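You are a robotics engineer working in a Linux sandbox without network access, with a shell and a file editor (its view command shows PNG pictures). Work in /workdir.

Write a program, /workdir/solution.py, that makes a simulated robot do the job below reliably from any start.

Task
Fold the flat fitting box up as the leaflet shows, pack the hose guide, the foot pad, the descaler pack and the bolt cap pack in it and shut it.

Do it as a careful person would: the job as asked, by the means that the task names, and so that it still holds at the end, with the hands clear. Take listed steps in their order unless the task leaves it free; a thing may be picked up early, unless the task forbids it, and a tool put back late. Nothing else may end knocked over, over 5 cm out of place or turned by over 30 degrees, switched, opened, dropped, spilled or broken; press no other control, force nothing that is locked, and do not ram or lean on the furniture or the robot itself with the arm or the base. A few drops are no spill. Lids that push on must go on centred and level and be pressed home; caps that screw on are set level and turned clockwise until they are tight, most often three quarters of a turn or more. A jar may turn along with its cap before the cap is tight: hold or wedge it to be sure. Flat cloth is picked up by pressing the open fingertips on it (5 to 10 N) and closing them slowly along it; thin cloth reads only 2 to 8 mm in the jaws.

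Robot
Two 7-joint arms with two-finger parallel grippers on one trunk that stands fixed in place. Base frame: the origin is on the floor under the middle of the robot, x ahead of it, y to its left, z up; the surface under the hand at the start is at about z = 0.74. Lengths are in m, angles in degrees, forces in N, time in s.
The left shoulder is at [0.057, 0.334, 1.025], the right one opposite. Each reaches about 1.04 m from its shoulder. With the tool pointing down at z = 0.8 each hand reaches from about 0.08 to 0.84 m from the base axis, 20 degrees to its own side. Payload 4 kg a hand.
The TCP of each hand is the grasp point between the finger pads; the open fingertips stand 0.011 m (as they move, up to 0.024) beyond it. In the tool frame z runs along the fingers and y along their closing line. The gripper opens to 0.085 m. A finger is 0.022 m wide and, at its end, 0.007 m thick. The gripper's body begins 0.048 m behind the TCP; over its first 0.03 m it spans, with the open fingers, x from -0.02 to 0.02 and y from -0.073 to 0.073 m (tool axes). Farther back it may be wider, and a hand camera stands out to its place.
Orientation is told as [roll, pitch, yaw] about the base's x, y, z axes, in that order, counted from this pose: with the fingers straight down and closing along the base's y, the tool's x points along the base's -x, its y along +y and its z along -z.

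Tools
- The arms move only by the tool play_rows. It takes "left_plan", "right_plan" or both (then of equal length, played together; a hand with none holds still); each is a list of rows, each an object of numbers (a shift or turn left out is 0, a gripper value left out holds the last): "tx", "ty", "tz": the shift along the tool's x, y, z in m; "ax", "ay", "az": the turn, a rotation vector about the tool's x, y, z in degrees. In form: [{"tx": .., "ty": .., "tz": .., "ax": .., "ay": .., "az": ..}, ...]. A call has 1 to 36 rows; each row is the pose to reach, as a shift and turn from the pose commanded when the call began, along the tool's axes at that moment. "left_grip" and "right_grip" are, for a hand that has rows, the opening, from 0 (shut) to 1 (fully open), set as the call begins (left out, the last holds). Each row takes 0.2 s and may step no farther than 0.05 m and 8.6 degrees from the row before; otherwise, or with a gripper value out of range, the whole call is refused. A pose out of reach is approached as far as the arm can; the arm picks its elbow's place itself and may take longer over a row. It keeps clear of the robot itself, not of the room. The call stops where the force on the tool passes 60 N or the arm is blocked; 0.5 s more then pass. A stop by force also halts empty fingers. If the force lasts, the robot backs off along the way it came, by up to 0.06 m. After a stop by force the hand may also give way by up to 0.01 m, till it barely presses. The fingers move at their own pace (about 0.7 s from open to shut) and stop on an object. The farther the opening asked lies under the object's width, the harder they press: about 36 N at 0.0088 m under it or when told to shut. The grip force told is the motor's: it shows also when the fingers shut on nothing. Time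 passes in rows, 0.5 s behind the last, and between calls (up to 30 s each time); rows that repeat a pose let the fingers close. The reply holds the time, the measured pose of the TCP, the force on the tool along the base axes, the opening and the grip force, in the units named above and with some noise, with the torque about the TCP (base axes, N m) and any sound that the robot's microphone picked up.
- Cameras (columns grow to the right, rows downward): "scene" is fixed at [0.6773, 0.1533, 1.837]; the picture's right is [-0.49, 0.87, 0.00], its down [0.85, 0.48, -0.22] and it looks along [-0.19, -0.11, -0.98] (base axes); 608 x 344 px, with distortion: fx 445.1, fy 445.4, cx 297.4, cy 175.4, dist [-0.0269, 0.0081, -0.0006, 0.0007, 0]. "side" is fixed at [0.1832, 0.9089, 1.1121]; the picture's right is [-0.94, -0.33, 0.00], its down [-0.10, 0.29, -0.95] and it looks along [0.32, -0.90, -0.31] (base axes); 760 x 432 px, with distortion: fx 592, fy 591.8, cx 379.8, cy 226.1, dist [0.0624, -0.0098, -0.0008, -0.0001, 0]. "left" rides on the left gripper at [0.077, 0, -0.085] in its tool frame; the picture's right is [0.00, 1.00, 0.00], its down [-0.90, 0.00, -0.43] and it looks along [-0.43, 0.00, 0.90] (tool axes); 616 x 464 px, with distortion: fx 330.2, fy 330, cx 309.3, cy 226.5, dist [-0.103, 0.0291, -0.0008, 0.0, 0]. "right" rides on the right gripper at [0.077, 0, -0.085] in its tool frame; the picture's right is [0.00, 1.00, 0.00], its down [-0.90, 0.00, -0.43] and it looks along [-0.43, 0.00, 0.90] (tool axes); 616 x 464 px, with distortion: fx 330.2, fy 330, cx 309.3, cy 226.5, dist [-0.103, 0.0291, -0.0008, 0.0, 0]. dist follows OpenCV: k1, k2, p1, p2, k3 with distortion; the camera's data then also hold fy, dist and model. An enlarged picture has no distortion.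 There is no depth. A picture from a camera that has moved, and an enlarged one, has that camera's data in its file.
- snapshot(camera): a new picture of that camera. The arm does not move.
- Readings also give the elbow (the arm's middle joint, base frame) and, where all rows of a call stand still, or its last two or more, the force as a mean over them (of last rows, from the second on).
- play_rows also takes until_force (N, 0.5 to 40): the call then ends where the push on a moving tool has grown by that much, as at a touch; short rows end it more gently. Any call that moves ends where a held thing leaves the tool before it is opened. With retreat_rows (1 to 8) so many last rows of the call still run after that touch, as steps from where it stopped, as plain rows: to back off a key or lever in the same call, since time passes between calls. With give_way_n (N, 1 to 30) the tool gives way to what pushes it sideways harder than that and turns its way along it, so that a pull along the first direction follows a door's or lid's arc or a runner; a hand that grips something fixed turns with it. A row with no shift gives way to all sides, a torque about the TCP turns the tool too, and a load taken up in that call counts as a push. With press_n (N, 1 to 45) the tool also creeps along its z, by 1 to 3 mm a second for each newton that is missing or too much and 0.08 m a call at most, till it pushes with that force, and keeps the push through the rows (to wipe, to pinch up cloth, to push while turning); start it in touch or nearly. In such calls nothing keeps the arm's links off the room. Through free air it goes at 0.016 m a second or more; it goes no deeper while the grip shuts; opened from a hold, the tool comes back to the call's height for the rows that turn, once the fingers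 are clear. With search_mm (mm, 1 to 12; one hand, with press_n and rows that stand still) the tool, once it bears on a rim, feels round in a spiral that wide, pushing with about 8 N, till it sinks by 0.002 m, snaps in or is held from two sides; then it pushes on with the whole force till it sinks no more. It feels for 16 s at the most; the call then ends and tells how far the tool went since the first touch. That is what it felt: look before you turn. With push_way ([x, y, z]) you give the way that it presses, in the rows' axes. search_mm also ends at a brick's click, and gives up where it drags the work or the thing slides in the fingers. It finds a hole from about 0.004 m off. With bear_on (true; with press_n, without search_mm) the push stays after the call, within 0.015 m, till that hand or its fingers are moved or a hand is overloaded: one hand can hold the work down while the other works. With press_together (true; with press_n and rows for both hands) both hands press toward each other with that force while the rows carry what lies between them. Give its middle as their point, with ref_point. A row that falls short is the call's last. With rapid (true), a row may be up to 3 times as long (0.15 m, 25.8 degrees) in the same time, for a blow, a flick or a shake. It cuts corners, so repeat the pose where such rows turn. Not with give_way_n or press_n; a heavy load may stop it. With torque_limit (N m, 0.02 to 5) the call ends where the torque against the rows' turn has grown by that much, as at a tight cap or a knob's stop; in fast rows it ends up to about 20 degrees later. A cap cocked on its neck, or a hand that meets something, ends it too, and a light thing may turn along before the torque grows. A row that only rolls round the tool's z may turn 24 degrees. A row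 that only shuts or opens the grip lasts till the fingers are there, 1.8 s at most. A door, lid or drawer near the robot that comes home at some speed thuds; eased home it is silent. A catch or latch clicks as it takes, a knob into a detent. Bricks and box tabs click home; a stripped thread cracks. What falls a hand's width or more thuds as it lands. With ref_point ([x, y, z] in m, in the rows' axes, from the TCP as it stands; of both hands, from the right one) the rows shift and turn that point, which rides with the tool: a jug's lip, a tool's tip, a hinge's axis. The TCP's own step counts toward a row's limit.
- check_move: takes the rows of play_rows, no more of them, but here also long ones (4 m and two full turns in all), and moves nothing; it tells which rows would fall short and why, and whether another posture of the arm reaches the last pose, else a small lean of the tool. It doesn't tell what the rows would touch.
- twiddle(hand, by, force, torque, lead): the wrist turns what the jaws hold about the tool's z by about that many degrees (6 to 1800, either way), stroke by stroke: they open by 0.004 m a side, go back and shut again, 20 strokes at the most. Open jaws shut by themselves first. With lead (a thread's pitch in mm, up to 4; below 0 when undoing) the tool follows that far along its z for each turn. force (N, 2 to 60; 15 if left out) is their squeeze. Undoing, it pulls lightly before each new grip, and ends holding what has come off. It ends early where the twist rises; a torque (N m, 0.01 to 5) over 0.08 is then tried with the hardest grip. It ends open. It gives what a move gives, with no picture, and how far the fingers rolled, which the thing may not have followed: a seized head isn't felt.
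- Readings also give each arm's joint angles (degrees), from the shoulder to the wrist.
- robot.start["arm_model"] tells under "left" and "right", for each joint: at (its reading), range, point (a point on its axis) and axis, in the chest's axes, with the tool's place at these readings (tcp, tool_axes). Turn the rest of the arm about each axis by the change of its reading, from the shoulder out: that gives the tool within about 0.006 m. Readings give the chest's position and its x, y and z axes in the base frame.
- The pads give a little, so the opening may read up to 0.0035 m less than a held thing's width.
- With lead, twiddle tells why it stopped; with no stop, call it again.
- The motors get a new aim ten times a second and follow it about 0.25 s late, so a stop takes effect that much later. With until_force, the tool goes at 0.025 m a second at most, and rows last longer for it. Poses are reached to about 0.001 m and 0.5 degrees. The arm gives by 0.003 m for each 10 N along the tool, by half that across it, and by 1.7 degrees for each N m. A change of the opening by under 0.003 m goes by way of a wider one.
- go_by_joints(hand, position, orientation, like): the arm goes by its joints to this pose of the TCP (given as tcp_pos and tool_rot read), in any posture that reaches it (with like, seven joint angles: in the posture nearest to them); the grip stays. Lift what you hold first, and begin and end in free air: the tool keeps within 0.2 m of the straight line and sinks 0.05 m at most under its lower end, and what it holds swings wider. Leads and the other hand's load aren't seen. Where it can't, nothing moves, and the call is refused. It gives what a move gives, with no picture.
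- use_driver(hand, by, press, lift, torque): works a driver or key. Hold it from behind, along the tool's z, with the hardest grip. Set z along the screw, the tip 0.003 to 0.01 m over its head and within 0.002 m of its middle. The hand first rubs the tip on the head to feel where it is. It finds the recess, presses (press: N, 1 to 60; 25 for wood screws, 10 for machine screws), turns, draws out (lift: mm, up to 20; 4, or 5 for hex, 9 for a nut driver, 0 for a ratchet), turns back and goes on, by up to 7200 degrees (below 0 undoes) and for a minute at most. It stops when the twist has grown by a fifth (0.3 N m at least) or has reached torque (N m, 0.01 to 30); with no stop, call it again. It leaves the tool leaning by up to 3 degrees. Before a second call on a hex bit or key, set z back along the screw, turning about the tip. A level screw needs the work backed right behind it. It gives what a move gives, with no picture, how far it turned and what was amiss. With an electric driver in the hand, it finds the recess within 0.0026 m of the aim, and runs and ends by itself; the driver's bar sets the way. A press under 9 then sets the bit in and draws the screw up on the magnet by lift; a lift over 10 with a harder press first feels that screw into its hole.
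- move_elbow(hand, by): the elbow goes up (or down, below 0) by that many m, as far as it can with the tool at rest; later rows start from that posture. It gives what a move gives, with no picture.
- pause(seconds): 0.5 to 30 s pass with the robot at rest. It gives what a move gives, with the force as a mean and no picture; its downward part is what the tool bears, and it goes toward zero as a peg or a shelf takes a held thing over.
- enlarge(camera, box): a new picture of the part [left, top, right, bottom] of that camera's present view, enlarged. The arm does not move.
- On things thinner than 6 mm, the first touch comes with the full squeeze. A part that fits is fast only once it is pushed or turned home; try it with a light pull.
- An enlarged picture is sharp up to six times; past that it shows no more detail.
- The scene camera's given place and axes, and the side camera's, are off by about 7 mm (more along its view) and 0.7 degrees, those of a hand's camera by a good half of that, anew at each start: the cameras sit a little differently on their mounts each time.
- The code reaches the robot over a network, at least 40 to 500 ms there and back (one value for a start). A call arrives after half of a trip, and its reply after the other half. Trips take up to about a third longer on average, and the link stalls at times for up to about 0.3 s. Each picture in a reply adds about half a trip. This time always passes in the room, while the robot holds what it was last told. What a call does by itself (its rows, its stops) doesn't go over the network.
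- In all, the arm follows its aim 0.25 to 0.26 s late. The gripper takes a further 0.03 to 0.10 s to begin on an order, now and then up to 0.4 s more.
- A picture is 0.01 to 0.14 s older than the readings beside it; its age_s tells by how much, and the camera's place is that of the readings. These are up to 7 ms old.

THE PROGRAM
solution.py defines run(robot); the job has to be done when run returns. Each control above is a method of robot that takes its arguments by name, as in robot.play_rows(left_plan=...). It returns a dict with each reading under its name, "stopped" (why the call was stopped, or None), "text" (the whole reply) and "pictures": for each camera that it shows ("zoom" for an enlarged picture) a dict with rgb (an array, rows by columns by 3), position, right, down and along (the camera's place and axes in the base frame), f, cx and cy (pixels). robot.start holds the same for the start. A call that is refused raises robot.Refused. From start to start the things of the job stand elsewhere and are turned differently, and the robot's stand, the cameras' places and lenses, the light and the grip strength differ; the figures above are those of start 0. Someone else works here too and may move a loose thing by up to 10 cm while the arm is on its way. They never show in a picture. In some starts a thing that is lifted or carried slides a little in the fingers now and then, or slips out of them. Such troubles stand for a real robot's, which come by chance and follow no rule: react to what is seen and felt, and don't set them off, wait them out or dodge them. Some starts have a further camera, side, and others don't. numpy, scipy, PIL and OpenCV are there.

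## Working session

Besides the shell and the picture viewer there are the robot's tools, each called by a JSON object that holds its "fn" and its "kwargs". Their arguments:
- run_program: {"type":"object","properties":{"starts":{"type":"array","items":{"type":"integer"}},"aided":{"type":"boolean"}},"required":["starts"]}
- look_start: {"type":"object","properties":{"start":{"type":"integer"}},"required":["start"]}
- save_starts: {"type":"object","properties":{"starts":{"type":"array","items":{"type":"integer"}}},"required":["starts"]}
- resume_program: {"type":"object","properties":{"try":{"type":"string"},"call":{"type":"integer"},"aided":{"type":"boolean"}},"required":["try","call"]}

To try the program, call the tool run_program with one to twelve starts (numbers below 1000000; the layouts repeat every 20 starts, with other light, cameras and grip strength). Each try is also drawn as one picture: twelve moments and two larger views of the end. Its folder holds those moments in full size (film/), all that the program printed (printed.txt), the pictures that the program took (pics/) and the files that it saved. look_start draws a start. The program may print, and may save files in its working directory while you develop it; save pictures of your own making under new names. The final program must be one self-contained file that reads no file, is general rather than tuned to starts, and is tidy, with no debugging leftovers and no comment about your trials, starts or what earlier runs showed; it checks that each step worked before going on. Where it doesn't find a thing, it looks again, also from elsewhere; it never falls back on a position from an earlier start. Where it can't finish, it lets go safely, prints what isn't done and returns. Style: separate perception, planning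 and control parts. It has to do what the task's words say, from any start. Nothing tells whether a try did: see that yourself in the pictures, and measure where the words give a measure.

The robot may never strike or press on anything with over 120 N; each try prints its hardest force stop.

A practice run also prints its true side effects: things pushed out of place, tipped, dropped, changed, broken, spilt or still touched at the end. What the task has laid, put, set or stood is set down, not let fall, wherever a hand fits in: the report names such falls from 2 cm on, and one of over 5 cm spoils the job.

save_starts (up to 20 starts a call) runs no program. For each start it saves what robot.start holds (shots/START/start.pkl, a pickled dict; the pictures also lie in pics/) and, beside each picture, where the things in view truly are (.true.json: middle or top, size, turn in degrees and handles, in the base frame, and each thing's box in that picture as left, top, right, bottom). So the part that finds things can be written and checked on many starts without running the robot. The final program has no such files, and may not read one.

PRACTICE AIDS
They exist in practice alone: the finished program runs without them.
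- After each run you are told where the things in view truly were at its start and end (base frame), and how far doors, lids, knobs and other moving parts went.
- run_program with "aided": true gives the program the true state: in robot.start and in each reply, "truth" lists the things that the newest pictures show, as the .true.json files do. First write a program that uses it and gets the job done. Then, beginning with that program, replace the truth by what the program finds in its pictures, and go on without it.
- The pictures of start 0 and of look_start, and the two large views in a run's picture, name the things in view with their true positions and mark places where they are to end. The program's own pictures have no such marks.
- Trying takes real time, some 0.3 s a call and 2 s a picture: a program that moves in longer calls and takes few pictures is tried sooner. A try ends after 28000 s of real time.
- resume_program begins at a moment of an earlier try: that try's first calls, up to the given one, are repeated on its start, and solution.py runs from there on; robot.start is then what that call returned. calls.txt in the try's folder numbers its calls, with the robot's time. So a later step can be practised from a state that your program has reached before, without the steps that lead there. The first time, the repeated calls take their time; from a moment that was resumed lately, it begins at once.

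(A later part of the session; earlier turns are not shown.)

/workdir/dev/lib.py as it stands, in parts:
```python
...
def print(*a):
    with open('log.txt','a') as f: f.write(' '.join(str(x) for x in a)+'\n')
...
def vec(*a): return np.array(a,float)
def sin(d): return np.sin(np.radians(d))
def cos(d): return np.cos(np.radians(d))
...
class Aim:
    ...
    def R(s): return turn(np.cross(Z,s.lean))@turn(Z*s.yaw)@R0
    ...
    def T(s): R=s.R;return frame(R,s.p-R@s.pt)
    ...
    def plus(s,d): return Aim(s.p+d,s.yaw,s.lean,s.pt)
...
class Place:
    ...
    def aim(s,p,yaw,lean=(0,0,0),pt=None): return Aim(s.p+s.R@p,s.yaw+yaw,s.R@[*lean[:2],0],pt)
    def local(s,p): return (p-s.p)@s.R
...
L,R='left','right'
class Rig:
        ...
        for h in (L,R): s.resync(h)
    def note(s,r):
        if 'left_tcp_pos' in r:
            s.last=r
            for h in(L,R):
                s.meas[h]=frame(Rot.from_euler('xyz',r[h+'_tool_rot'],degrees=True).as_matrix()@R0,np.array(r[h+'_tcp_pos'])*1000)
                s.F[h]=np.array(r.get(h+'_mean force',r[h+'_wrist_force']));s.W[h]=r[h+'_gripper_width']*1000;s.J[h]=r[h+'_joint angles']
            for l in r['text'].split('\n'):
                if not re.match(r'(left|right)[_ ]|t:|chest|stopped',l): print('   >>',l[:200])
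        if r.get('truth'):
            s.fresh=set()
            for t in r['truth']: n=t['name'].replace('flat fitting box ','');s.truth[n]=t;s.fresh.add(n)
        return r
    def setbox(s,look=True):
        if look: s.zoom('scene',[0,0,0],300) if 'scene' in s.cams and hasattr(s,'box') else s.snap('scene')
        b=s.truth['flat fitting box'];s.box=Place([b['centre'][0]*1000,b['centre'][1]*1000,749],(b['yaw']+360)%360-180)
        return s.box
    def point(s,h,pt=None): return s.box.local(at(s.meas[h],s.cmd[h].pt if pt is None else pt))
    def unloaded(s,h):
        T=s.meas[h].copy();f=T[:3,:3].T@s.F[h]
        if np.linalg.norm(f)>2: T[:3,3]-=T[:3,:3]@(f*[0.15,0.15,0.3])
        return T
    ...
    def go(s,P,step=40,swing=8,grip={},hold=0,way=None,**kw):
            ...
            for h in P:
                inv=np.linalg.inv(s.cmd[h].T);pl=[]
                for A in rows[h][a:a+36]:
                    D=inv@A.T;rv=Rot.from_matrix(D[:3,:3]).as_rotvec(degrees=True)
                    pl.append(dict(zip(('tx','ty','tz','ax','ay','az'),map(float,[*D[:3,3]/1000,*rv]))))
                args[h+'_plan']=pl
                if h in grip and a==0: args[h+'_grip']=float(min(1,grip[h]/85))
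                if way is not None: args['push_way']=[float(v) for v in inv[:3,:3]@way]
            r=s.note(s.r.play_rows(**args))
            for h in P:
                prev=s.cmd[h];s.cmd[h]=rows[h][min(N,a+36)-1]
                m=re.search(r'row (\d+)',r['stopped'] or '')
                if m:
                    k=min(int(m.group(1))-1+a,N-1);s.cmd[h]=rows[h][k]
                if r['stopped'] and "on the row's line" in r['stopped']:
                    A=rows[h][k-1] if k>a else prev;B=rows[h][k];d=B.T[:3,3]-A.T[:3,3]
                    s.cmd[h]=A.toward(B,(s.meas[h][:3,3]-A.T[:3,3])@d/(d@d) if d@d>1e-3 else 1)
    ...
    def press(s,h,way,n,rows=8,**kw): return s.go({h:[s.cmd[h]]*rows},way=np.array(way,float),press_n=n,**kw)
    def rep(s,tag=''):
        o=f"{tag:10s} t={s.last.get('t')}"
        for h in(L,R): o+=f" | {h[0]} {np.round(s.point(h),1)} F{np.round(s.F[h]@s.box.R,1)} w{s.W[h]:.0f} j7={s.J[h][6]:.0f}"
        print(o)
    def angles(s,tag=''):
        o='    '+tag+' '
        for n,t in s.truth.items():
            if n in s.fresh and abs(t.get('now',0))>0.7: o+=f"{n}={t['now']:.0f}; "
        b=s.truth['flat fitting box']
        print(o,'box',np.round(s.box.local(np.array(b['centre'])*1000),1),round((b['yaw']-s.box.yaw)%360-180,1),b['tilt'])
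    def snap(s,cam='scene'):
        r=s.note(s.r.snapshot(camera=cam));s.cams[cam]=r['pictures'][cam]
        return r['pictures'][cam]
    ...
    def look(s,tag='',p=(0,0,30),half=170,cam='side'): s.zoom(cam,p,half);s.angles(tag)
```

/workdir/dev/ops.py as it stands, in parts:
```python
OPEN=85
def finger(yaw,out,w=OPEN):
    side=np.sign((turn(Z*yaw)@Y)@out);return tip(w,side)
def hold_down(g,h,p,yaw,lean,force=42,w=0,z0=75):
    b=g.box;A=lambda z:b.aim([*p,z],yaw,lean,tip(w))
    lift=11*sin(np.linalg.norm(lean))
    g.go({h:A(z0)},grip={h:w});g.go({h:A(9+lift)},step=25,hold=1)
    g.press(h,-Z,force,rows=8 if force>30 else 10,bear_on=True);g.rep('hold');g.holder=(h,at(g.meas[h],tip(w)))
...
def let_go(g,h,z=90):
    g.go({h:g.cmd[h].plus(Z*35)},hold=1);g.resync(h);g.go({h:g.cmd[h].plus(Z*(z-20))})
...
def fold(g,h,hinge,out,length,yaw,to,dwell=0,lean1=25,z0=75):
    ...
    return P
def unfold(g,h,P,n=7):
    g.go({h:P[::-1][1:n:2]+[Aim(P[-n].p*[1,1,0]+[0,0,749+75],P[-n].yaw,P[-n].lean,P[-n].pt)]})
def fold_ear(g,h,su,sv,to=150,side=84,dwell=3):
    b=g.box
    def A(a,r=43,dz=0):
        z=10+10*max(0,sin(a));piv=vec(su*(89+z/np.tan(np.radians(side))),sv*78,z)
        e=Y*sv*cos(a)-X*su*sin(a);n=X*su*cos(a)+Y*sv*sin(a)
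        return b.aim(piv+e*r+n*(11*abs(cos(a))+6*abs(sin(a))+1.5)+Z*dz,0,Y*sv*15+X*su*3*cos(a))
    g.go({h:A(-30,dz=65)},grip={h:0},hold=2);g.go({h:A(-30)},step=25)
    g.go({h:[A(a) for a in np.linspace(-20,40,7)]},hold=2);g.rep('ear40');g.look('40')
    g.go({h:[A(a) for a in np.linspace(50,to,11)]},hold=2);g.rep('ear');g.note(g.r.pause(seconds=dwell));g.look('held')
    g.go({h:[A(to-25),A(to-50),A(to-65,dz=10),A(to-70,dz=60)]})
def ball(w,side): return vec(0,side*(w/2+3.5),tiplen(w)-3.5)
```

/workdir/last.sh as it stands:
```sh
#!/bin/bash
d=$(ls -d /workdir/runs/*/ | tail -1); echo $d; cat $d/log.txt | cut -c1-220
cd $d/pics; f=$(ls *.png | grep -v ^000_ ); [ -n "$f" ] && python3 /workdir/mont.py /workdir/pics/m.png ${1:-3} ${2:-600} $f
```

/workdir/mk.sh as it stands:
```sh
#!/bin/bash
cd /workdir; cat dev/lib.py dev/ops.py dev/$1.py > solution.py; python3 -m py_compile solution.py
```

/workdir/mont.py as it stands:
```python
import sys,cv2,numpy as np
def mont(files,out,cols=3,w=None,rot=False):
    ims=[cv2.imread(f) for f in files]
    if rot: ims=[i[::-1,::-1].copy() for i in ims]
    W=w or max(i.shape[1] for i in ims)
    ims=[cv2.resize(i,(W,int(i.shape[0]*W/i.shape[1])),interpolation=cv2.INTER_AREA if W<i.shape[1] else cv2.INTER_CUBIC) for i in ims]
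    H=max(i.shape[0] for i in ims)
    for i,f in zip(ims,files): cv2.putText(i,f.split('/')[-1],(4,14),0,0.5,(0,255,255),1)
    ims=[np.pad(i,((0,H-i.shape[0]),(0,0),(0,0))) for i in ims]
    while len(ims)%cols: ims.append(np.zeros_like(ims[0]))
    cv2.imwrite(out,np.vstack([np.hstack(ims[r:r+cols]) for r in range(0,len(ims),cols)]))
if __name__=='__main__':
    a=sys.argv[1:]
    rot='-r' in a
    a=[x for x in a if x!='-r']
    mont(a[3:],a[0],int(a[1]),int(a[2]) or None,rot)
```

{"fn": "resume_program", "kwargs": {"try": "019_start0", "call": 88, "aided": true}}

```text
start 0: the program ran to its end; ended at 163 s after 16 calls; force stops 0; side effects: fitbox is still touched; picture: runs/021_start0/film.png
truly, at the start (base frame, m): flat fitting box middle [0.544, 0.112, 0.75], turned -177.0 degrees; hose guide middle [0.635, 0.36, 0.757], turned -113.0 degrees; flat fitting box inside top [0.544, 0.11, 0.752], turned -177.0 degrees; foot pad middle [0.516, 0.437, 0.757], turned 99.0 degrees; descaler pack middle [0.615, -0.373, 0.757], turned -59.0 degrees; bolt cap pack middle [0.46, -0.355, 0.757], turned 102.0 degrees; flat fitting box inner wall middle [0.535, 0.279, 0.75], turned to -0.0 degrees (shut 90.0, open 0.0); flat fitting box wall top middle [0.537, 0.25, 0.75], turned to -0.0 degrees (shut 90.0, open 0.0); flat fitting box right front ear middle [0.423, 0.213, 0.75], turned to -0.0 degrees (shut 90.0, open 0.0); flat fitting box front wall middle [0.538, 0.22, 0.75], turned to -0.0 degrees (shut 90.0, open 0.0); flat fitting box right side middle [0.428, 0.106, 0.75], turned to -0.0 degrees (shut 90.0, open 0.0); flat fitting box left front ear middle [0.654, 0.225, 0.75], turned to -0.0 degrees (shut 90.0, open 0.0); flat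 fitting box right lid wing middle [0.45, -0.108, 0.75], turned to 0.0 degrees (shut 90.0, open 0.0); flat fitting box left side middle [0.659, 0.118, 0.75], turned to -0.0 degrees (shut 90.0, open 0.0); flat fitting box lid flap middle [0.56, -0.197, 0.75], turned to 0.0 degrees (shut 90.0, open 0.0); flat fitting box lid middle [0.555, -0.099, 0.75], turned to 0.0 degrees (shut 90.0, open 0.0)
truly, at the end (base frame, m): flat fitting box middle [0.551, 0.117, 0.75], turned -174.0 degrees; hose guide middle [0.635, 0.36, 0.757], turned -113.0 degrees; flat fitting box inside top [0.552, 0.115, 0.752], turned -174.0 degrees; foot pad middle [0.516, 0.437, 0.757], turned 99.0 degrees; descaler pack middle [0.616, -0.373, 0.757], turned -60.0 degrees; bolt cap pack middle [0.46, -0.355, 0.757], turned 102.0 degrees; flat fitting box back wall middle [0.562, 0.009, 0.75], turned to 0.2 degrees (shut 90.0, open 0.0); flat fitting box right back ear middle [0.496, 0.031, 0.781], turned to 85.4 degrees (shut 90.0, open 0.0); flat fitting box left back ear middle [0.624, 0.042, 0.782], turned to 84.2 degrees (shut 90.0, open 0.0); flat fitting box right front ear middle [0.48, 0.191, 0.781], turned to 84.2 degrees (shut 90.0, open 0.0); fitting box kit board middle [0.638, 0.048, 0.744], turned -87.0 degrees; flat fitting box left front ear middle [0.608, 0.203, 0.782], turned to 85.2 degrees (shut 90.0, open 0.0); flat fitting box front wall middle [0.541, 0.225, 0.751], turned to 0.0 degrees (shut 90.0, open 0.0); flat fitting box right side middle [0.459, 0.108, 0.777], turned to 82.0 degrees (shut 90.0, open 0.0); flat fitting box wall top middle [0.538, 0.254, 0.751], turned to -0.1 degrees (shut 90.0, open 0.0); flat fitting box left side middle [0.645, 0.126, 0.777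], turned to 79.5 degrees (shut 90.0, open 0.0)
truly, parts that move: flat fitting box inner wall turns from 90 (shut) to 0 (open) degrees: -0 at the start, -0 to 4.5 on the way, -0 at the end; flat fitting box wall top turns from 90 (shut) to 0 (open) degrees: -0 at the start, -0.1 to 5 on the way, -0.1 at the end; flat fitting box right front ear turns from 90 (shut) to 0 (open) degrees: -0 at the start, -0 to 84.2 on the way, 84.2 at the end; flat fitting box front wall turns from 90 (shut) to 0 (open) degrees: -0 at the start, -0 to 6.1 on the way, 0 at the end; flat fitting box right side turns from 90 (shut) to 0 (open) degrees: -0 at the start, -0 to 82 on the way, 82 at the end; flat fitting box left front ear turns from 90 (shut) to 0 (open) degrees: -0 at the start, -0 to 85.3 on the way, 85.2 at the end; flat fitting box right lid wing turns from 90 (shut) to 0 (open) degrees: 0 at the start, 0 to 0 on the way, 0 at the end; flat fitting box left side turns from 90 (shut) to 0 (open) degrees: -0 at the start, -0 to 79.5 on the way, 79.5 at the end
```

```bash
cd /workdir; ./last.sh 5 360 | sed 's/[a-z]* back ear=[0-9]*; //g' | cut -c1-150
```

```text
/workdir/runs/021_start0/
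    start right side=82; left side=80; right front ear=84; left front ear=85;  box [0. 0. 1.] 0.0 0
  resync left [-1.1  1.3 -1.1]
down       t=153.0 | l [  0.1 197.4   0.7] F[0.3 0.6 1.6] w85 j7=125 | r [  0.2 -35.5   3.2] F[-6.1 -6.1 39.4] w0 j7=148
edge       t=156.5 | l [ -0.  192.1   0.5] F[-0.1  5.4  4.1] w86 j7=124 | r [  0.6 -35.3   3.3] F[-5.7 -5.7 39.4] w0 j7=148
12         t=157.9 | l [  0.1 189.5  21.2] F[1.2 5.4 0.6] w85 j7=126 | r [  0.6 -35.4   3.4] F[-6.2 -6.2 39.2] w0 j7=148
    12 right side=82; inner wall=4; wall top=5; right front ear=84; left front ear=85; front wall=6;  box [1.1 0.9 1. ] 0.0 0
24         t=159.4 | l [ -1.  179.8  43.5] F[ 0.7  0.7 -0.4] w85 j7=126 | r [  0.8 -35.4   3.5] F[-5.  -5.9 38.9] w0 j7=148
    24 right side=82; right front ear=84; left front ear=85;  box [1.1 0.9 1. ] 0.0 0
36         t=161.0 | l [  0.  158.3  63.6] F[-0.4  0.1  0.1] w85 j7=126 | r [  1.  -35.3   3.5] F[-5.  -4.9 38.8] w0 j7=148
    36 right side=82; right front ear=84; left front ear=85;  box [1.1 0.9 1. ] 1.0 0
48         t=162.5 | l [ -0.6 132.7  80. ] F[ 0.3 -0.4  0.4] w85 j7=124 | r [  1.1 -35.2   3.5] F[-4.9 -4.7 38.7] w0 j7=148
    48 right side=82; left side=80; right front ear=84; left front ear=85;  box [1.1 0.9 1. ] 1.0 0
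```

```bash
cd /workdir; cat > dev/e3.py <<'E'
def run(robot):
    g=Rig(robot);g.snap('scene');g.snap('side');b=g.setbox();g.angles('start')
    lk=lambda t:(g.rep(t),g.look(t,(0,80,40),130))
    g.press(R,-Z,40,rows=8,bear_on=True)
    h=L;out=Y;pt=finger(0,out)
    A=lambda v,z,a:b.aim([0,v,z],0,out*a,pt)
    g.go({h:A(197.5,75,5)},grip={h:OPEN},hold=2);g.go({h:A(197.5,4,5)},step=25,hold=1)
    g.press(h,-Z,3,rows=7);g.rep('down')
    g.press(h,-b.R@out,8,rows=14);g.rep('edge')
    c=g.cmd[h]
    g.go({h:[Aim(c.p+b.R@vec(0,r*cos(a)-110,r*sin(a)),c.yaw,c.lean*al/5,c.pt) for a,r,al in((18,109.5,5),(38,109,5),(54,105,13),(65,98,21),(75,92,28),(85,90,28))]},step=50,swing=8.5,hold=2);lk('85')
    if np.linalg.norm(g.F[h])<1.2: return
    g.go({h:[A(81.5+90*cos(a),1.5+90*sin(a),28) for a in(70,50,35)]+[A(190,70,25),A(230,70,25)]},hold=2);lk('free')
E
./mk.sh e3
```

```text
(no output)
```

{"fn": "resume_program", "kwargs": {"try": "019_start0", "call": 88, "aided": true}}

```text
start 0: the program ran to its end; ended at 159 s after 10 calls; force stops 0; side effects: fitbox is still touched; picture: runs/022_start0/film.png
truly, at the start (base frame, m): flat fitting box middle [0.544, 0.112, 0.75], turned -177.0 degrees; hose guide middle [0.635, 0.36, 0.757], turned -113.0 degrees; flat fitting box inside top [0.544, 0.11, 0.752], turned -177.0 degrees; foot pad middle [0.516, 0.437, 0.757], turned 99.0 degrees; descaler pack middle [0.615, -0.373, 0.757], turned -59.0 degrees; bolt cap pack middle [0.46, -0.355, 0.757], turned 102.0 degrees; flat fitting box inner wall middle [0.535, 0.279, 0.75], turned to -0.0 degrees (shut 90.0, open 0.0); flat fitting box wall top middle [0.537, 0.25, 0.75], turned to -0.0 degrees (shut 90.0, open 0.0); flat fitting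 box right front ear middle [0.423, 0.213, 0.75], turned to -0.0 degrees (shut 90.0, open 0.0); flat fitting box front wall middle [0.538, 0.22, 0.75], turned to -0.0 degrees (shut 90.0, open 0.0); flat fitting box right side middle [0.428, 0.106, 0.75], turned to -0.0 degrees (shut 90.0, open 0.0); flat fitting box left front ear middle [0.654, 0.225, 0.75], turned to -0.0 degrees (shut 90.0, open 0.0); flat fitting box right lid wing middle [0.45, -0.108, 0.75], turned to 0.0 degrees (shut 90.0, open 0.0); flat fitting box left side middle [0.659, 0.118, 0.75], turned to -0.0 degrees (shut 90.0, open 0.0); flat fitting box lid flap middle [0.56, -0.197, 0.75], turned to 0.0 degrees (shut 90.0, open 0.0); flat fitting box lid middle [0.555, -0.099, 0.75], turned to 0.0 degrees (shut 90.0, open 0.0)
truly, at the end (base frame, m): flat fitting box middle [0.551, 0.117, 0.75], turned -175.0 degrees; hose guide middle [0.635, 0.36, 0.757], turned -113.0 degrees; flat fitting box inside top [0.551, 0.115, 0.752], turned -175.0 degrees; foot pad middle [0.516, 0.437, 0.757], turned 99.0 degrees; descaler pack middle [0.616, -0.373, 0.757], turned -60.0 degrees; bolt cap pack middle [0.46, -0.355, 0.757], turned 102.0 degrees; flat fitting box back wall middle [0.562, 0.009, 0.75], turned to 0.3 degrees (shut 90.0, open 0.0); flat fitting box right back ear middle [0.495, 0.03, 0.781], turned to 85.4 degrees (shut 90.0, open 0.0); flat fitting box left back ear middle [0.624, 0.042, 0.782], turned to 84.2 degrees (shut 90.0, open 0.0); fitting box kit board middle [0.638, 0.048, 0.744], turned -87.0 degrees; flat fitting box right side middle [0.459, 0.108, 0.777], turned to 82.0 degrees (shut 90.0, open 0.0); flat fitting box left side middle [0.645, 0.126, 0.777], turned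 to 79.5 degrees (shut 90.0, open 0.0); flat fitting box right front ear middle [0.48, 0.191, 0.781], turned to 84.2 degrees (shut 90.0, open 0.0); flat fitting box left front ear middle [0.608, 0.203, 0.782], turned to 85.2 degrees (shut 90.0, open 0.0); flat fitting box front wall middle [0.541, 0.225, 0.75], turned to -0.0 degrees (shut 90.0, open 0.0); flat fitting box wall top middle [0.538, 0.254, 0.751], turned to 3.5 degrees (shut 90.0, open 0.0)
truly, parts that move: flat fitting box inner wall turns from 90 (shut) to 0 (open) degrees: -0 at the start, -0 to -0 on the way, -0 at the end; flat fitting box wall top turns from 90 (shut) to 0 (open) degrees: -0 at the start, -0 to 3.5 on the way, 3.5 at the end; flat fitting box right front ear turns from 90 (shut) to 0 (open) degrees: -0 at the start, -0 to 84.2 on the way, 84.2 at the end; flat fitting box front wall turns from 90 (shut) to 0 (open) degrees: -0 at the start, -0 to 0.1 on the way, -0 at the end; flat fitting box right side turns from 90 (shut) to 0 (open) degrees: -0 at the start, -0 to 82 on the way, 82 at the end; flat fitting box left front ear turns from 90 (shut) to 0 (open) degrees: -0 at the start, -0 to 85.3 on the way, 85.2 at the end; flat fitting box right lid wing turns from 90 (shut) to 0 (open) degrees: 0 at the start, 0 to 0 on the way, 0 at the end; flat fitting box left side turns from 90 (shut) to 0 (open) degrees: -0 at the start, -0 to 79.5 on the way, 79.5 at the end
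```

```bash
cd /workdir; ./last.sh 5 360 | sed 's/[a-z]* back ear=[0-9]*; //g' | cut -c1-150; tail -2 $(ls -d runs/*/ | tail -1)calls.txt
```

```text
/workdir/runs/022_start0/
    start right side=82; left side=80; right front ear=84; left front ear=85;  box [0. 0. 1.] 0.0 0
  resync left [-1.1  1.3 -1.1]
down       t=153.0 | l [ -0.4 197.4   0.8] F[-0.2  0.6  1.7] w85 j7=126 | r [  0.2 -35.5   3.2] F[-6.1 -6.  39.3] w0 j7=148
edge       t=156.5 | l [  0.  192.1   0.5] F[-0.4  6.2  4.1] w86 j7=124 | r [  0.5 -35.4   3.3] F[-5.7 -5.8 39.5] w0 j7=148
  resync left [-0.1 -4.1 -1. ]
85         t=158.7 | l [-0.5 84.7 89.1] F[-0.  -0.2  0.1] w85 j7=134 | r [  0.7 -35.3   3.6] F[-5.4 -6.  39.7] w0 j7=148
    85 right side=82; left side=80; wall top=4; right front ear=84; left front ear=85;  box [1.1 0.9 1. ] 0.0 0
97 158.7 s play_rows
98 158.8 s enlarge
```

```bash
cd /workdir; python3 - <<'E'
s=open('dev/lib.py').read()
s=s.replace("""s.F[h]=np.array(r.get(h+'_mean force',r[h+'_wrist_force']));""","""s.F[h]=np.array(r[h+'_wrist_force'] if pressed else r.get(h+'_mean force',r[h+'_wrist_force']));""")
s=s.replace("def note(s,r):","def note(s,r,pressed=False):")
s=s.replace("r=s.note(s.r.play_rows(**args))","r=s.note(s.r.play_rows(**args),'press_n' in kw)")
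s=s.replace("T[:3,3]-=T[:3,:3]@(f*[0.15,0.15,0.3])","T[:3,3]-=T[:3,:3]@(f*0.62)")
s=s.replace("""print(o,'box',""","""print(re.sub(r'([a-z])[a-z]* (?=[a-z])',r'\\1',o) if 0 else o.replace('right ','R').replace('left ','L').replace(' wall','').replace('front ear','fe').replace('back ear','be').replace('; ',' '),'box',""")
open('dev/lib.py','w').write(s)
E
cat > dev/e3.py <<'E'
def run(robot):
    g=Rig(robot);g.snap('scene');g.snap('side');b=g.setbox();g.angles('start')
    lk=lambda t:(g.rep(t),g.look(t,(0,80,40),130))
    g.press(R,-Z,40,rows=8,bear_on=True)
    h=L;out=Y;pt=finger(0,out)
    A=lambda v,z,a:b.aim([0,v,z],0,out*a,pt)
    g.go({h:A(197.5,75,5)},grip={h:OPEN},hold=2);g.go({h:A(197.5,4,5)},step=25,hold=1)
    g.press(h,-Z,3,rows=7);g.rep('down')
    g.press(h,-b.R@out,13,rows=12);g.rep('edge');print(b.local(g.cmd[h].p))
    e=g.point(h)[1]-191.5
    g.go({h:[A(191.5+e-8-z*z/104-0.06*z,z,5) for z in(4,10,17,24,30)]},hold=2);lk('lifted')
    g.go({h:[A(169,33,13),A(166,35,21),A(163,38,28)]},hold=2);lk('hooked')
    g.go({h:[A(81.5+90*cos(a),1.5+90*sin(a),28) for a in(35,50,65,80,90)]},hold=2);lk('90')
    if np.linalg.norm(g.F[h])<1.2: return
    g.go({h:[A(81.5+90*cos(a),1.5+90*sin(a),28) for a in(70,50,35)]+[A(190,70,25),A(210,70,25)]},hold=2);lk('free')
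    B=lambda v,z,al,w=0:b.aim([0,v,z],0,Y*al,ball(w,-1))
    g.go({L:B(160,45,20)},grip={L:0},hold=2)
    def arc(cv,cz,r,a,al,w=0): return B(cv+r*cos(a)+5.5*sin(a),cz+r*sin(a)-5.5*cos(a),al,w)
    g.go({L:[arc(81.5,1.5,68,a,20) for a in(45,60,75,90)]},hold=2);lk('90')
    for v,z in((80,69),(75,69),(70,67),(65,64),(60,61)):
        g.go({L:B(v,z,20)},hold=2);lk(f'{v},{z}')
E
./mk.sh e3
```

```text
(no output)
```

{"fn": "resume_program", "kwargs": {"try": "019_start0", "call": 88, "aided": true}}

```text
start 0: the program ran to its end; ended at 174 s after 29 calls; force stops 0; side effects: fitbox is still touched; fitbox inner is still touched; picture: runs/023_start0/film.png
truly, at the start (base frame, m): flat fitting box middle [0.544, 0.112, 0.75], turned -177.0 degrees; hose guide middle [0.635, 0.36, 0.757], turned -113.0 degrees; flat fitting box inside top [0.544, 0.11, 0.752], turned -177.0 degrees; foot pad middle [0.516, 0.437, 0.757], turned 99.0 degrees; descaler pack middle [0.615, -0.373, 0.757], turned -59.0 degrees; bolt cap pack middle [0.46, -0.355, 0.757], turned 102.0 degrees; flat fitting box inner wall middle [0.535, 0.279, 0.75], turned to -0.0 degrees (shut 90.0, open 0.0); flat fitting box wall top middle [0.537, 0.25, 0.75], turned to -0.0 degrees (shut 90.0, open 0.0); flat fitting box right front ear middle [0.423, 0.213, 0.75], turned to -0.0 degrees (shut 90.0, open 0.0); flat fitting box front wall middle [0.538, 0.22, 0.75], turned to -0.0 degrees (shut 90.0, open 0.0); flat fitting box right side middle [0.428, 0.106, 0.75], turned to -0.0 degrees (shut 90.0, open 0.0); flat fitting box left front ear middle [0.654, 0.225, 0.75], turned to -0.0 degrees (shut 90.0, open 0.0); flat fitting box right lid wing middle [0.45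, -0.108, 0.75], turned to 0.0 degrees (shut 90.0, open 0.0); flat fitting box left side middle [0.659, 0.118, 0.75], turned to -0.0 degrees (shut 90.0, open 0.0); flat fitting box lid flap middle [0.56, -0.197, 0.75], turned to 0.0 degrees (shut 90.0, open 0.0); flat fitting box lid middle [0.555, -0.099, 0.75], turned to 0.0 degrees (shut 90.0, open 0.0)
truly, at the end (base frame, m): flat fitting box middle [0.553, 0.115, 0.75], turned -175.0 degrees; hose guide middle [0.635, 0.36, 0.757], turned -113.0 degrees; flat fitting box inside top [0.554, 0.113, 0.752], turned -175.0 degrees; foot pad middle [0.516, 0.437, 0.757], turned 99.0 degrees; descaler pack middle [0.616, -0.373, 0.757], turned -60.0 degrees; bolt cap pack middle [0.461, -0.355, 0.757], turned 102.0 degrees; flat fitting box inner wall middle [0.547, 0.187, 0.835], turned to 7.0 degrees (shut 90.0, open 0.0); flat fitting box wall top middle [0.546, 0.194, 0.807], turned to 6.1 degrees (shut 90.0, open 0.0); flat fitting box back wall middle [0.563, 0.007, 0.75], turned to 0.3 degrees (shut 90.0, open 0.0); flat fitting box right back ear middle [0.497, 0.029, 0.781], turned to 85.4 degrees (shut 90.0, open 0.0); flat fitting box left back ear middle [0.626, 0.04, 0.782], turned to 84.2 degrees (shut 90.0, open 0.0); flat fitting box front wall middle [0.546, 0.195, 0.777], turned to 91.9 degrees (shut 90.0, open 0.0); fitting box kit board middle [0.638, 0.048, 0.744], turned -87.0 degrees; flat fitting box right front ear middle [0.483, 0.181, 0.781], turned to 101.9 degrees (shut 90.0, open 0.0); flat fitting box right side middle [0.461, 0.107, 0.777], turned to 81.4 degrees (shut 90.0, open 0.0); flat fitting box left front ear middle [0.612, 0.194, 0.782], turned to 99.3 degrees (shut 90.0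, open 0.0)
truly, parts that move: flat fitting box inner wall turns from 90 (shut) to 0 (open) degrees: -0 at the start, -0 to 52.2 on the way, 7 at the end; flat fitting box wall top turns from 90 (shut) to 0 (open) degrees: -0 at the start, -0 to 19.1 on the way, 6.1 at the end; flat fitting box right front ear turns from 90 (shut) to 0 (open) degrees: -0 at the start, -0 to 101.9 on the way, 101.9 at the end; flat fitting box front wall turns from 90 (shut) to 0 (open) degrees: -0 at the start, -0.1 to 91.9 on the way, 91.9 at the end; flat fitting box right side turns from 90 (shut) to 0 (open) degrees: -0 at the start, -0 to 82 on the way, 81.4 at the end; flat fitting box left front ear turns from 90 (shut) to 0 (open) degrees: -0 at the start, -0 to 99.3 on the way, 99.3 at the end; flat fitting box right lid wing turns from 90 (shut) to 0 (open) degrees: 0 at the start, 0 to 0 on the way, 0 at the end; flat fitting box left side turns from 90 (shut) to 0 (open) degrees: -0 at the start, -0 to 79.5 on the way, 79.5 at the end
```

```bash
cd /workdir; ./last.sh 5 360 | sed 's/[LR]be=[0-9]* //g; s/| r .*//' | cut -c1-150; tail -2 $(ls -d runs/*/ | tail -1)calls.txt
```

```text
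/workdir/runs/023_start0/
    start Rside=82 Lside=80 Rfe=84 Lfe=85  box [0. 0. 1.] 0.0 0
  resync left [-1.1  1.3 -1.1]
down       t=153.0 | l [ -0.4 197.4   0.8] F[-1.  -0.5  3.2] w85 j7=126 
edge       t=156.1 | l [ -0.1 191.8   0.6] F[-0.5 13.1  3.9] w86 j7=124 
[  0.         183.35565987  -1.72979082]
lifted     t=158.1 | l [  0.1 181.4  32. ] F[-0.5 11.7  4.1] w86 j7=126 
    lifted Rside=82 inner=18 top=18 Rfe=84 Lfe=85  box [ 1.  -0.1  1. ] 0.0 0
hooked     t=159.9 | l [  0.6 170.7  43.9] F[-3.5 12.  10.2] w86 j7=141 
    hooked Rside=82 inner=36 top=17 Rfe=84 Lfe=85  box [ 2.  -0.2  1. ] 0.0 0
90         t=162.0 | l [ 0.5 80.6 92.6] F[0.9 1.4 2.2] w85 j7=134 
    90 Rside=82 Lside=80 inner=52 top=19 Rfe=84 front=58  box [ 2.  -0.2  1. ] 0.0 0
free       t=164.1 | l [ -1.2 209.   71.2] F[-0.2  0.3 -0.2] w85 j7=146 
    free Rside=82 Lside=80 inner=25 top=7 Rfe=84 front=26  box [ 2.  -0.2  1. ] 0.0 0
  SHORT left (np.float64(17.935224400861973), np.float64(3.1400539820202065)) [-34.2, 56.1, -66.2, 96.4, 43.1, 53.8, 133.2]
90         t=167.2 | l [  0.6 100.   82.3] F[-4.1 22.8 27.5] w14 j7=133 
    90 Rside=82 inner=37 top=19 Rfe=84 Lfe=85 front=51  box [ 2.9 -1.3  1. ] 0.0 0
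  SHORT left (np.float64(23.650792601970046), np.float64(0.8121016886056222)) [-36.4, 57.4, -68.4, 96.8, 42.0, 52.4, 134.9]
80,69      t=168.6 | l [ 0.7 91.6 89.6] F[ 0.1 18.9 32.2] w15 j7=135 
    80,69 Rside=82 inner=27 top=15 Rfe=84 Lfe=85 front=62  box [ 2.9 -1.3  1. ] 0.0 0
  SHORT left (np.float64(25.099799622452448), np.float64(0.4896124812328923)) [-35.0, 56.9, -68.2, 96.4, 41.8, 52.6, 134.0]
75,69      t=169.9 | l [ 0.7 82.2 93.1] F[ 0.6 15.4 39.3] w15 j7=134 
    75,69 Rside=82 inner=20 top=13 Rfe=86 Lfe=85 front=72  box [ 2.9 -1.3  1. ] 0.0 0
  SHORT left (np.float64(27.924244363304737), np.float64(0.29988352056498724)) [-34.2, 56.7, -68.1, 96.1, 41.8, 52.7, 133.5]
70,67      t=171.2 | l [ 0.9 77.1 94. ] F[-0.4 12.7 43. ] w15 j7=134 
    70,67 Rside=82 inner=17 top=11 Rfe=87 Lfe=86 front=77  box [ 2.9 -1.3  1. ] 0.0 0
  SHORT left (np.float64(31.68713300165893), np.float64(1.4317805425683534)) [-33.8, 57.1, -68.5, 96.0, 41.5, 51.9, 133.4]
65,64      t=172.6 | l [ 0.9 67.  95.8] F[ 0.1  5.6 50.5] w15 j7=133 
    65,64 Rside=82 inner=9 top=7 Rfe=89 Lfe=89 front=88  box [ 2.9 -1.3  1. ] 0.0 0
  SHORT left (np.float64(34.67137723110741), np.float64(0.3317413324360803)) [-32.1, 56.4, -67.7, 95.5, 41.8, 52.5, 132.3]
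60,61      t=173.9 | l [ 0.9 62.2 95.6] F[ 1.2  3.4 53.7] w15 j7=132 
    60,61 Rside=81 inner=7 top=6 Rfe=101 Lfe=99 front=92  box [ 2.9 -1.3  1. ] 0.0 0
116 173.9 s play_rows
117 174.0 s enlarge
```

```bash
cd /workdir; sed -n 100,106p runs/023_start0/calls.txt; cat > dev/e3.py <<'E'
def run(robot):
    g=Rig(robot);g.snap('side');b=g.setbox();g.angles('start')
    lk=lambda t:(g.rep(t),g.look(t,(0,80,40),130))
    B=lambda v,z,al,w=0:b.aim([0,v,z],0,Y*al,ball(w,-1))
    g.go({L:B(200,100,25)},grip={L:0},hold=4)
    g.go({L:[B(190,50,30),B(160,25,35)]},hold=2);lk('behind')
    def arc(cv,cz,r,a,al,w=0): return B(cv+r*cos(a)+5.5*sin(a),cz+r*sin(a)-5.5*cos(a),al,w)
    g.go({L:[arc(81.5,1.5,68,a,al) for a,al in((30,35),(45,35),(60,30),(75,25),(90,20))]},hold=2);lk('90')
    for v,z in((80,69),(75,69),(70,67),(65,64),(60,61),(55,57)):
        g.go({L:B(v,z,20)},hold=2);lk(f'{v},{z}')
E
./mk.sh e3
```

```text
100 159.9 s enlarge
101 162.0 s play_rows
102 162.1 s enlarge
103 164.1 s play_rows
104 164.2 s enlarge
105 165.4 s play_rows
106 167.2 s play_rows
```

{"fn": "resume_program", "kwargs": {"try": "023_start0", "call": 103, "aided": true}}

```text
start 0: the program ran to its end; ended at 178 s after 19 calls; force stops 0; side effects: fitbox is still touched; fitbox inner is still touched; picture: runs/024_start0/film.png
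truly, at the start (base frame, m): flat fitting box middle [0.544, 0.112, 0.75], turned -177.0 degrees; hose guide middle [0.635, 0.36, 0.757], turned -113.0 degrees; flat fitting box inside top [0.544, 0.11, 0.752], turned -177.0 degrees; foot pad middle [0.516, 0.437, 0.757], turned 99.0 degrees; descaler pack middle [0.615, -0.373, 0.757], turned -59.0 degrees; bolt cap pack middle [0.46, -0.355, 0.757], turned 102.0 degrees; flat fitting box inner wall middle [0.535, 0.279, 0.75], turned to -0.0 degrees (shut 90.0, open 0.0); flat fitting box wall top middle [0.537, 0.25, 0.75], turned to -0.0 degrees (shut 90.0, open 0.0); flat fitting box right front ear middle [0.423, 0.213, 0.75], turned to -0.0 degrees (shut 90.0, open 0.0); flat fitting box front wall middle [0.538, 0.22, 0.75], turned to -0.0 degrees (shut 90.0, open 0.0); flat fitting box right side middle [0.428, 0.106, 0.75], turned to -0.0 degrees (shut 90.0, open 0.0); flat fitting box left front ear middle [0.654, 0.225, 0.75], turned to -0.0 degrees (shut 90.0, open 0.0); flat fitting box right lid wing middle [0.45, -0.108, 0.75], turned to 0.0 degrees (shut 90.0, open 0.0); flat fitting box left side middle [0.659, 0.118, 0.75], turned to -0.0 degrees (shut 90.0, open 0.0); flat fitting box lid flap middle [0.56, -0.197, 0.75], turned to 0.0 degrees (shut 90.0, open 0.0); flat fitting box lid middle [0.555, -0.099, 0.75], turned to 0.0 degrees (shut 90.0, open 0.0)
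truly, at the end (base frame, m): flat fitting box middle [0.552, 0.117, 0.75], turned -174.0 degrees; hose guide middle [0.635, 0.36, 0.757], turned -113.0 degrees; flat fitting box inside top [0.553, 0.115, 0.752], turned -174.0 degrees; foot pad middle [0.516, 0.437, 0.757], turned 99.0 degrees; descaler pack middle [0.616, -0.373, 0.757], turned -60.0 degrees; bolt cap pack middle [0.461, -0.355, 0.757], turned 102.0 degrees; flat fitting box wall top middle [0.547, 0.177, 0.803], turned to 20.5 degrees (shut 90.0, open 0.0); flat fitting box inner wall middle [0.549, 0.15, 0.814], turned to 28.8 degrees (shut 90.0, open 0.0); flat fitting box front wall middle [0.545, 0.189, 0.775], turned to 110.5 degrees (shut 90.0, open 0.0); flat fitting box back wall middle [0.563, 0.009, 0.75], turned to 0.3 degrees (shut 90.0, open 0.0); flat fitting box right back ear middle [0.486, 0.029, 0.787], turned to 85.4 degrees (shut 90.0, open 0.0); flat fitting box left back ear middle [0.635, 0.043, 0.787], turned to 84.2 degrees (shut 90.0, open 0.0); fitting box kit board middle [0.638, 0.048, 0.744], turned -87.0 degrees; flat fitting box left front ear middle [0.637, 0.177, 0.78], turned to 154.2 degrees (shut 90.0, open 0.0); flat fitting box right front ear middle [0.458, 0.159, 0.78], turned to 154.4 degrees (shut 90.0, open 0.0); flat fitting box right side middle [0.452, 0.107, 0.774], turned to 62.7 degrees (shut 90.0, open 0.0)
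truly, parts that move: flat fitting box inner wall turns from 90 (shut) to 0 (open) degrees: -0 at the start, -0 to 52.2 on the way, 28.8 at the end; flat fitting box wall top turns from 90 (shut) to 0 (open) degrees: -0 at the start, -0 to 20.5 on the way, 20.5 at the end; flat fitting box right front ear turns from 90 (shut) to 0 (open) degrees: -0 at the start, -0 to 154.4 on the way, 154.4 at the end; flat fitting box front wall turns from 90 (shut) to 0 (open) degrees: -0 at the start, -0.1 to 110.5 on the way, 110.5 at the end; flat fitting box right side turns from 90 (shut) to 0 (open) degrees: -0 at the start, -0 to 82 on the way, 62.7 at the end; flat fitting box left front ear turns from 90 (shut) to 0 (open) degrees: -0 at the start, -0 to 154.2 on the way, 154.2 at the end; flat fitting box right lid wing turns from 90 (shut) to 0 (open) degrees: 0 at the start, 0 to 0 on the way, 0 at the end; flat fitting box left side turns from 90 (shut) to 0 (open) degrees: -0 at the start, -0 to 79.5 on the way, 79.5 at the end
```

```bash
cd /workdir; ./last.sh 5 360 | sed 's/[LR]be=[0-9]* //g; s/| r .*//' | cut -c1-150; tail -2 $(ls -d runs/*/ | tail -1)calls.txt
```

```text
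/workdir/runs/024_start0/
    start inner=25 top=7 Rside=82 Lside=80 front=26 Rfe=84  box [0. 0. 1.] 0.0 0
behind     t=167.8 | l [ -1.1 159.8  23.4] F[ 0.4 -0.  -0.5] w0 j7=153 
    behind inner=26 top=7 Rside=82 Lside=80 front=25 Rfe=84  box [0.1 1.  1. ] 1.0 0
90         t=169.9 | l [ 0.5 87.2 67.9] F[ 0.1  1.6 -0.1] w0 j7=134 
    90 inner=27 top=9 Rside=82 front=86 Rfe=89 Lfe=88  box [0.1 1.  1. ] 1.0 0
80,69      t=171.2 | l [ 0.9 80.9 67.7] F[-0.2  3.2  1.5] w0 j7=133 
    80,69 inner=27 top=9 Rside=81 front=91 Rfe=96 Lfe=95  box [0.1 1.  1. ] 1.0 0
75,69      t=172.6 | l [ 0.7 78.  67.3] F[-0.9  5.9  2.2] w0 j7=133 
    75,69 inner=27 top=11 Rside=81 front=94 Rfe=116 Lfe=109  box [0.1 1.  1. ] 1.0 0
70,67      t=173.9 | l [ 0.8 73.5 66.2] F[-1.5  7.2  4.7] w0 j7=132 
    70,67 inner=28 top=14 Rside=80 front=97 Rfe=142 Lfe=127  box [0.1 1.  1. ] 1.0 0
65,64      t=175.2 | l [ 1.1 67.3 65.1] F[-1.2  5.9  6. ] w0 j7=132 
    65,64 inner=28 top=14 Rside=72 front=103 Rfe=148 Lfe=140  box [0.1 1.  1. ] 1.0 0
60,61      t=176.5 | l [ 1.1 62.8 63.5] F[-2.6  7.7  9.2] w0 j7=131 
    60,61 inner=28 top=17 Rside=68 front=106 Rfe=152 Lfe=151  box [0.1 1.  1. ] 1.0 0
55,57      t=177.9 | l [ 1.3 58.6 61.5] F[-4.9  9.8 14.4] w0 j7=131 
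    55,57 inner=29 top=20 Rside=63 front=110 Rfe=154 Lfe=154  box [0.1 1.  1. ] 1.0 0
121 177.9 s play_rows
122 177.9 s enlarge
```

```bash
cd /workdir; cat > dev/e3.py <<'E'
def run(robot):
    g=Rig(robot);g.snap('side');b=g.setbox();g.angles('start')
    lk=lambda t:(g.rep(t),g.look(t,(0,80,40),130))
    w=46
    B=lambda v,z,al,w=w:b.aim([0,v,z],0,Y*al,ball(w,-1))
    g.go({L:B(200,100,25)},grip={L:w},hold=4)
    g.go({L:[B(190,60,20),B(165,58,20)]},hold=2);lk('behind')
    def arc(cv,cz,r,a,al): return B(cv+r*cos(a)+5.5*sin(a),cz+r*sin(a)-5.5*cos(a),al)
    def on(f,d,al,r=38): return arc(81.5+53*cos(f)+6.9*cos(f+12),1.5+53*sin(f)+6.9*sin(f+12),r,d,al)
    g.go({L:[on(f,f+38,20) for f in(35,50,65,80,88)]},hold=2);lk('88')
    for f,d,al in((90,145,15),(88,165,10),(87,180,10),(87,195,8),(88,210,4),(89,222,0)):
        g.go({L:on(f,d,al)},hold=2);lk(f'{f},{d}')
E
./mk.sh e3
```

```text
(no output)
```

{"fn": "resume_program", "kwargs": {"try": "023_start0", "call": 103, "aided": true}}

```text
start 0: the program ran to its end; ended at 179 s after 19 calls; force stops 0; side effects: fitbox is still touched; fitbox inner is still touched; picture: runs/025_start0/film.png
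truly, at the start (base frame, m): flat fitting box middle [0.544, 0.112, 0.75], turned -177.0 degrees; hose guide middle [0.635, 0.36, 0.757], turned -113.0 degrees; flat fitting box inside top [0.544, 0.11, 0.752], turned -177.0 degrees; foot pad middle [0.516, 0.437, 0.757], turned 99.0 degrees; descaler pack middle [0.615, -0.373, 0.757], turned -59.0 degrees; bolt cap pack middle [0.46, -0.355, 0.757], turned 102.0 degrees; flat fitting box inner wall middle [0.535, 0.279, 0.75], turned to -0.0 degrees (shut 90.0, open 0.0); flat fitting box wall top middle [0.537, 0.25, 0.75], turned to -0.0 degrees (shut 90.0, open 0.0); flat fitting box right front ear middle [0.423, 0.213, 0.75], turned to -0.0 degrees (shut 90.0, open 0.0); flat fitting box front wall middle [0.538, 0.22, 0.75], turned to -0.0 degrees (shut 90.0, open 0.0); flat fitting box right side middle [0.428, 0.106, 0.75], turned to -0.0 degrees (shut 90.0, open 0.0); flat fitting box left front ear middle [0.654, 0.225, 0.75], turned to -0.0 degrees (shut 90.0, open 0.0); flat fitting box right lid wing middle [0.45, -0.108, 0.75], turned to 0.0 degrees (shut 90.0, open 0.0); flat fitting box left side middle [0.659, 0.118, 0.75], turned to -0.0 degrees (shut 90.0, open 0.0); flat fitting box lid flap middle [0.56, -0.197, 0.75], turned to 0.0 degrees (shut 90.0, open 0.0); flat fitting box lid middle [0.555, -0.099, 0.75], turned to 0.0 degrees (shut 90.0, open 0.0)
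truly, at the end (base frame, m): flat fitting box middle [0.552, 0.117, 0.75], turned -174.0 degrees; hose guide middle [0.635, 0.36, 0.757], turned -113.0 degrees; flat fitting box inside top [0.553, 0.115, 0.752], turned -174.0 degrees; foot pad middle [0.516, 0.437, 0.757], turned 99.0 degrees; descaler pack middle [0.616, -0.373, 0.757], turned -60.0 degrees; bolt cap pack middle [0.461, -0.355, 0.757], turned 102.0 degrees; flat fitting box wall top middle [0.544, 0.198, 0.807], turned to 16.7 degrees (shut 90.0, open 0.0); flat fitting box inner wall middle [0.547, 0.174, 0.798], turned to 101.8 degrees (shut 90.0, open 0.0); flat fitting box front wall middle [0.544, 0.199, 0.777], turned to 89.2 degrees (shut 90.0, open 0.0); flat fitting box back wall middle [0.563, 0.009, 0.75], turned to 0.3 degrees (shut 90.0, open 0.0); flat fitting box right back ear middle [0.497, 0.031, 0.781], turned to 85.4 degrees (shut 90.0, open 0.0); flat fitting box left front ear middle [0.608, 0.202, 0.781], turned to 89.4 degrees (shut 90.0, open 0.0); flat fitting box right front ear middle [0.481, 0.189, 0.781], turned to 89.4 degrees (shut 90.0, open 0.0); flat fitting box left back ear middle [0.624, 0.043, 0.781], turned to 84.2 degrees (shut 90.0, open 0.0); fitting box kit board middle [0.638, 0.048, 0.744], turned -87.0 degrees; flat fitting box right side middle [0.46, 0.108, 0.777], turned to 81.7 degrees (shut 90.0, open 0.0)
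truly, parts that move: flat fitting box inner wall turns from 90 (shut) to 0 (open) degrees: -0 at the start, -0 to 101.8 on the way, 101.8 at the end; flat fitting box wall top turns from 90 (shut) to 0 (open) degrees: -0 at the start, -0 to 20.7 on the way, 16.7 at the end; flat fitting box right front ear turns from 90 (shut) to 0 (open) degrees: -0 at the start, -0 to 94.2 on the way, 89.4 at the end; flat fitting box front wall turns from 90 (shut) to 0 (open) degrees: -0 at the start, -0 to 91 on the way, 89.2 at the end; flat fitting box right side turns from 90 (shut) to 0 (open) degrees: -0 at the start, -0 to 82 on the way, 81.7 at the end; flat fitting box left front ear turns from 90 (shut) to 0 (open) degrees: -0 at the start, -0 to 93.4 on the way, 89.4 at the end; flat fitting box right lid wing turns from 90 (shut) to 0 (open) degrees: 0 at the start, 0 to 0 on the way, 0 at the end; flat fitting box left side turns from 90 (shut) to 0 (open) degrees: -0 at the start, -0 to 79.5 on the way, 79.5 at the end
```

```bash
cd /workdir; ./last.sh 5 360 | sed 's/[LR]be=[0-9]* //g; s/| r .*//' | cut -c1-150; tail -2 $(ls -d runs/*/ | tail -1)calls.txt
```

```text
/workdir/runs/025_start0/
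    start inner=25 top=7 Rside=82 Lside=80 front=26 Rfe=84  box [0. 0. 1.] 0.0 0
behind     t=167.6 | l [  0.7 164.7  57.1] F[ 0.3  0.1 -0.3] w46 j7=144 
    behind inner=26 top=7 Rside=82 Lside=80 front=28 Lfe=85  box [0.1 1.  1. ] 1.0 0
  resync left [ 1.1 -0.  -1.7]
88         t=170.5 | l [ 1.1 64.1 93.4] F[0.1 0.9 0.4] w46 j7=134 
    88 inner=35 top=12 Rside=82 front=85 Rfe=89 Lfe=88  box [0.1 1.  1. ] 1.0 0
90,145     t=171.8 | l [ 0.2 51.9 87.2] F[0.9 0.9 1. ] w46 j7=129 
    90,145 inner=41 top=14 Rside=82 front=91 Rfe=92 Lfe=92  box [0.1 1.  1. ] 1.0 0
88,165     t=173.1 | l [ 0.3 46.2 77.6] F[0.2 0.1 3.2] w47 j7=126 
    88,165 inner=52 top=18 Rside=81 front=91 Rfe=94 Lfe=93  box [0.1 1.  1. ] 1.0 0
87,180     t=174.4 | l [ 0.5 43.7 68.2] F[-0.4 -0.2  3.5] w47 j7=125 
    87,180 inner=65 top=21 Rside=81 front=91 Rfe=94 Lfe=93  box [0.1 1.  1. ] 1.0 0
87,195     t=175.8 | l [ 0.5 44.1 59.8] F[-0.6  0.4  6.2] w47 j7=124 
    87,195 inner=81 top=19 Rside=81 front=91 Rfe=94 Lfe=93  box [0.1 1.  1. ] 1.0 0
88,210     t=177.1 | l [ 0.3 42.5 53.1] F[-1.1 -2.1 11.8] w48 j7=122 
    88,210 inner=95 top=16 Rside=81 front=89 Rfe=90 Lfe=89  box [0.1 1.  1. ] 1.0 0
89,222     t=178.4 | l [ 0.5 42.7 47.2] F[-2.3 -6.  13.8] w48 j7=120 
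    89,222 inner=102 top=17 Rside=82 front=89 Rfe=89 Lfe=89  box [0.1 1.  1. ] 1.0 0
121 178.4 s play_rows
122 178.5 s enlarge
```

```bash
cd /workdir; python3 - <<'E'
s=open('dev/ops.py').read()
i=s.index('def unfold')
s=s[:i]+'''def crease(g,h,hinge,out,yaw,r,to,lean=30,a0=130,dwell=4):
    b=g.box;pt=finger(yaw,out);hinge=vec(*hinge,1.5)
    A=lambda a:b.aim(hinge+(out*cos(a)+Z*sin(a))*r+(out*sin(a)-Z*cos(a))*1.5,yaw,out*lean,pt)
    a=a0
    for k in range(8):
        d=g.point(h,pt)-hinge;now=np.degrees(np.arctan2(d[2],d@out)+np.arcsin(1.5/np.hypot(d[2],d@out)))
        g.rep(f'cr{now:.0f}');g.look('')
        if now>to-1.5 or np.linalg.norm(g.F[h])>28: break
        a+=min(12,(to-now)*1.5);g.go({h:A(a)},hold=1)
    g.note(g.r.pause(seconds=dwell));g.rep('dwelt');g.look('held')
    g.go({h:[A(x) for x in(140,120,100,80)]+[A(70).plus(Z*45)]},hold=2)
'''+s[i:]
open('dev/ops.py','w').write(s)
E
cat > dev/e1.py <<'E'
def run(robot):
    g=Rig(robot);g.setbox(False);b=g.box
    g.go({R:b.aim([0,-50,120],0,-Y*35),L:b.aim([100,40,120],90)},grip={R:0})
    hold_down(g,R,(0,-45),0,-Y*35)
    P=fold(g,L,(89,35),X,53,90,135,lean1=30);crease(g,L,(89,35),X,90,45,160,a0=135);g.look('free')
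    g.go({L:b.aim([0,90,130],0,Y*35)},grip={L:0});let_go(g,R)
    g.go({R:b.aim([-100,-50,120],-90)});b=g.setbox()
    hold_down(g,L,(0,45),0,Y*35)
    P=fold(g,R,(-89,-35),-X,53,-90,135,lean1=30);crease(g,R,(-89,-35),-X,-90,45,166,a0=135);g.look('free')
    g.go({R:b.aim([-100,-110,120],0,-Y*15)},grip={R:0});b=g.setbox()
    fold_ear(g,R,-1,-1,side=90);g.look('free');b=g.setbox(False)
    fold_ear(g,R,1,-1,side=90);g.look('free')
    g.go({R:b.aim([0,-90,130],0,-Y*35)});let_go(g,L)
    g.go({L:b.aim([100,120,120],0,Y*15)});b=g.setbox()
    hold_down(g,R,(0,-35),0,-Y*30,40);b=g.setbox()
    fold_ear(g,L,1,1,side=90);g.look('free');b=g.setbox(False)
    fold_ear(g,L,-1,1,side=90);g.look('free')
    g.go({L:b.aim([0,200,100],0)},grip={L:85});g.look('end')
E
sed -i 's/A(-30,dz=65)/A(-38,dz=65)/; s/g.go({h:A(-30)},step=25)/g.go({h:A(-38)},step=25)/' dev/ops.py; ./mk.sh e1
```

```text
(no output)
```

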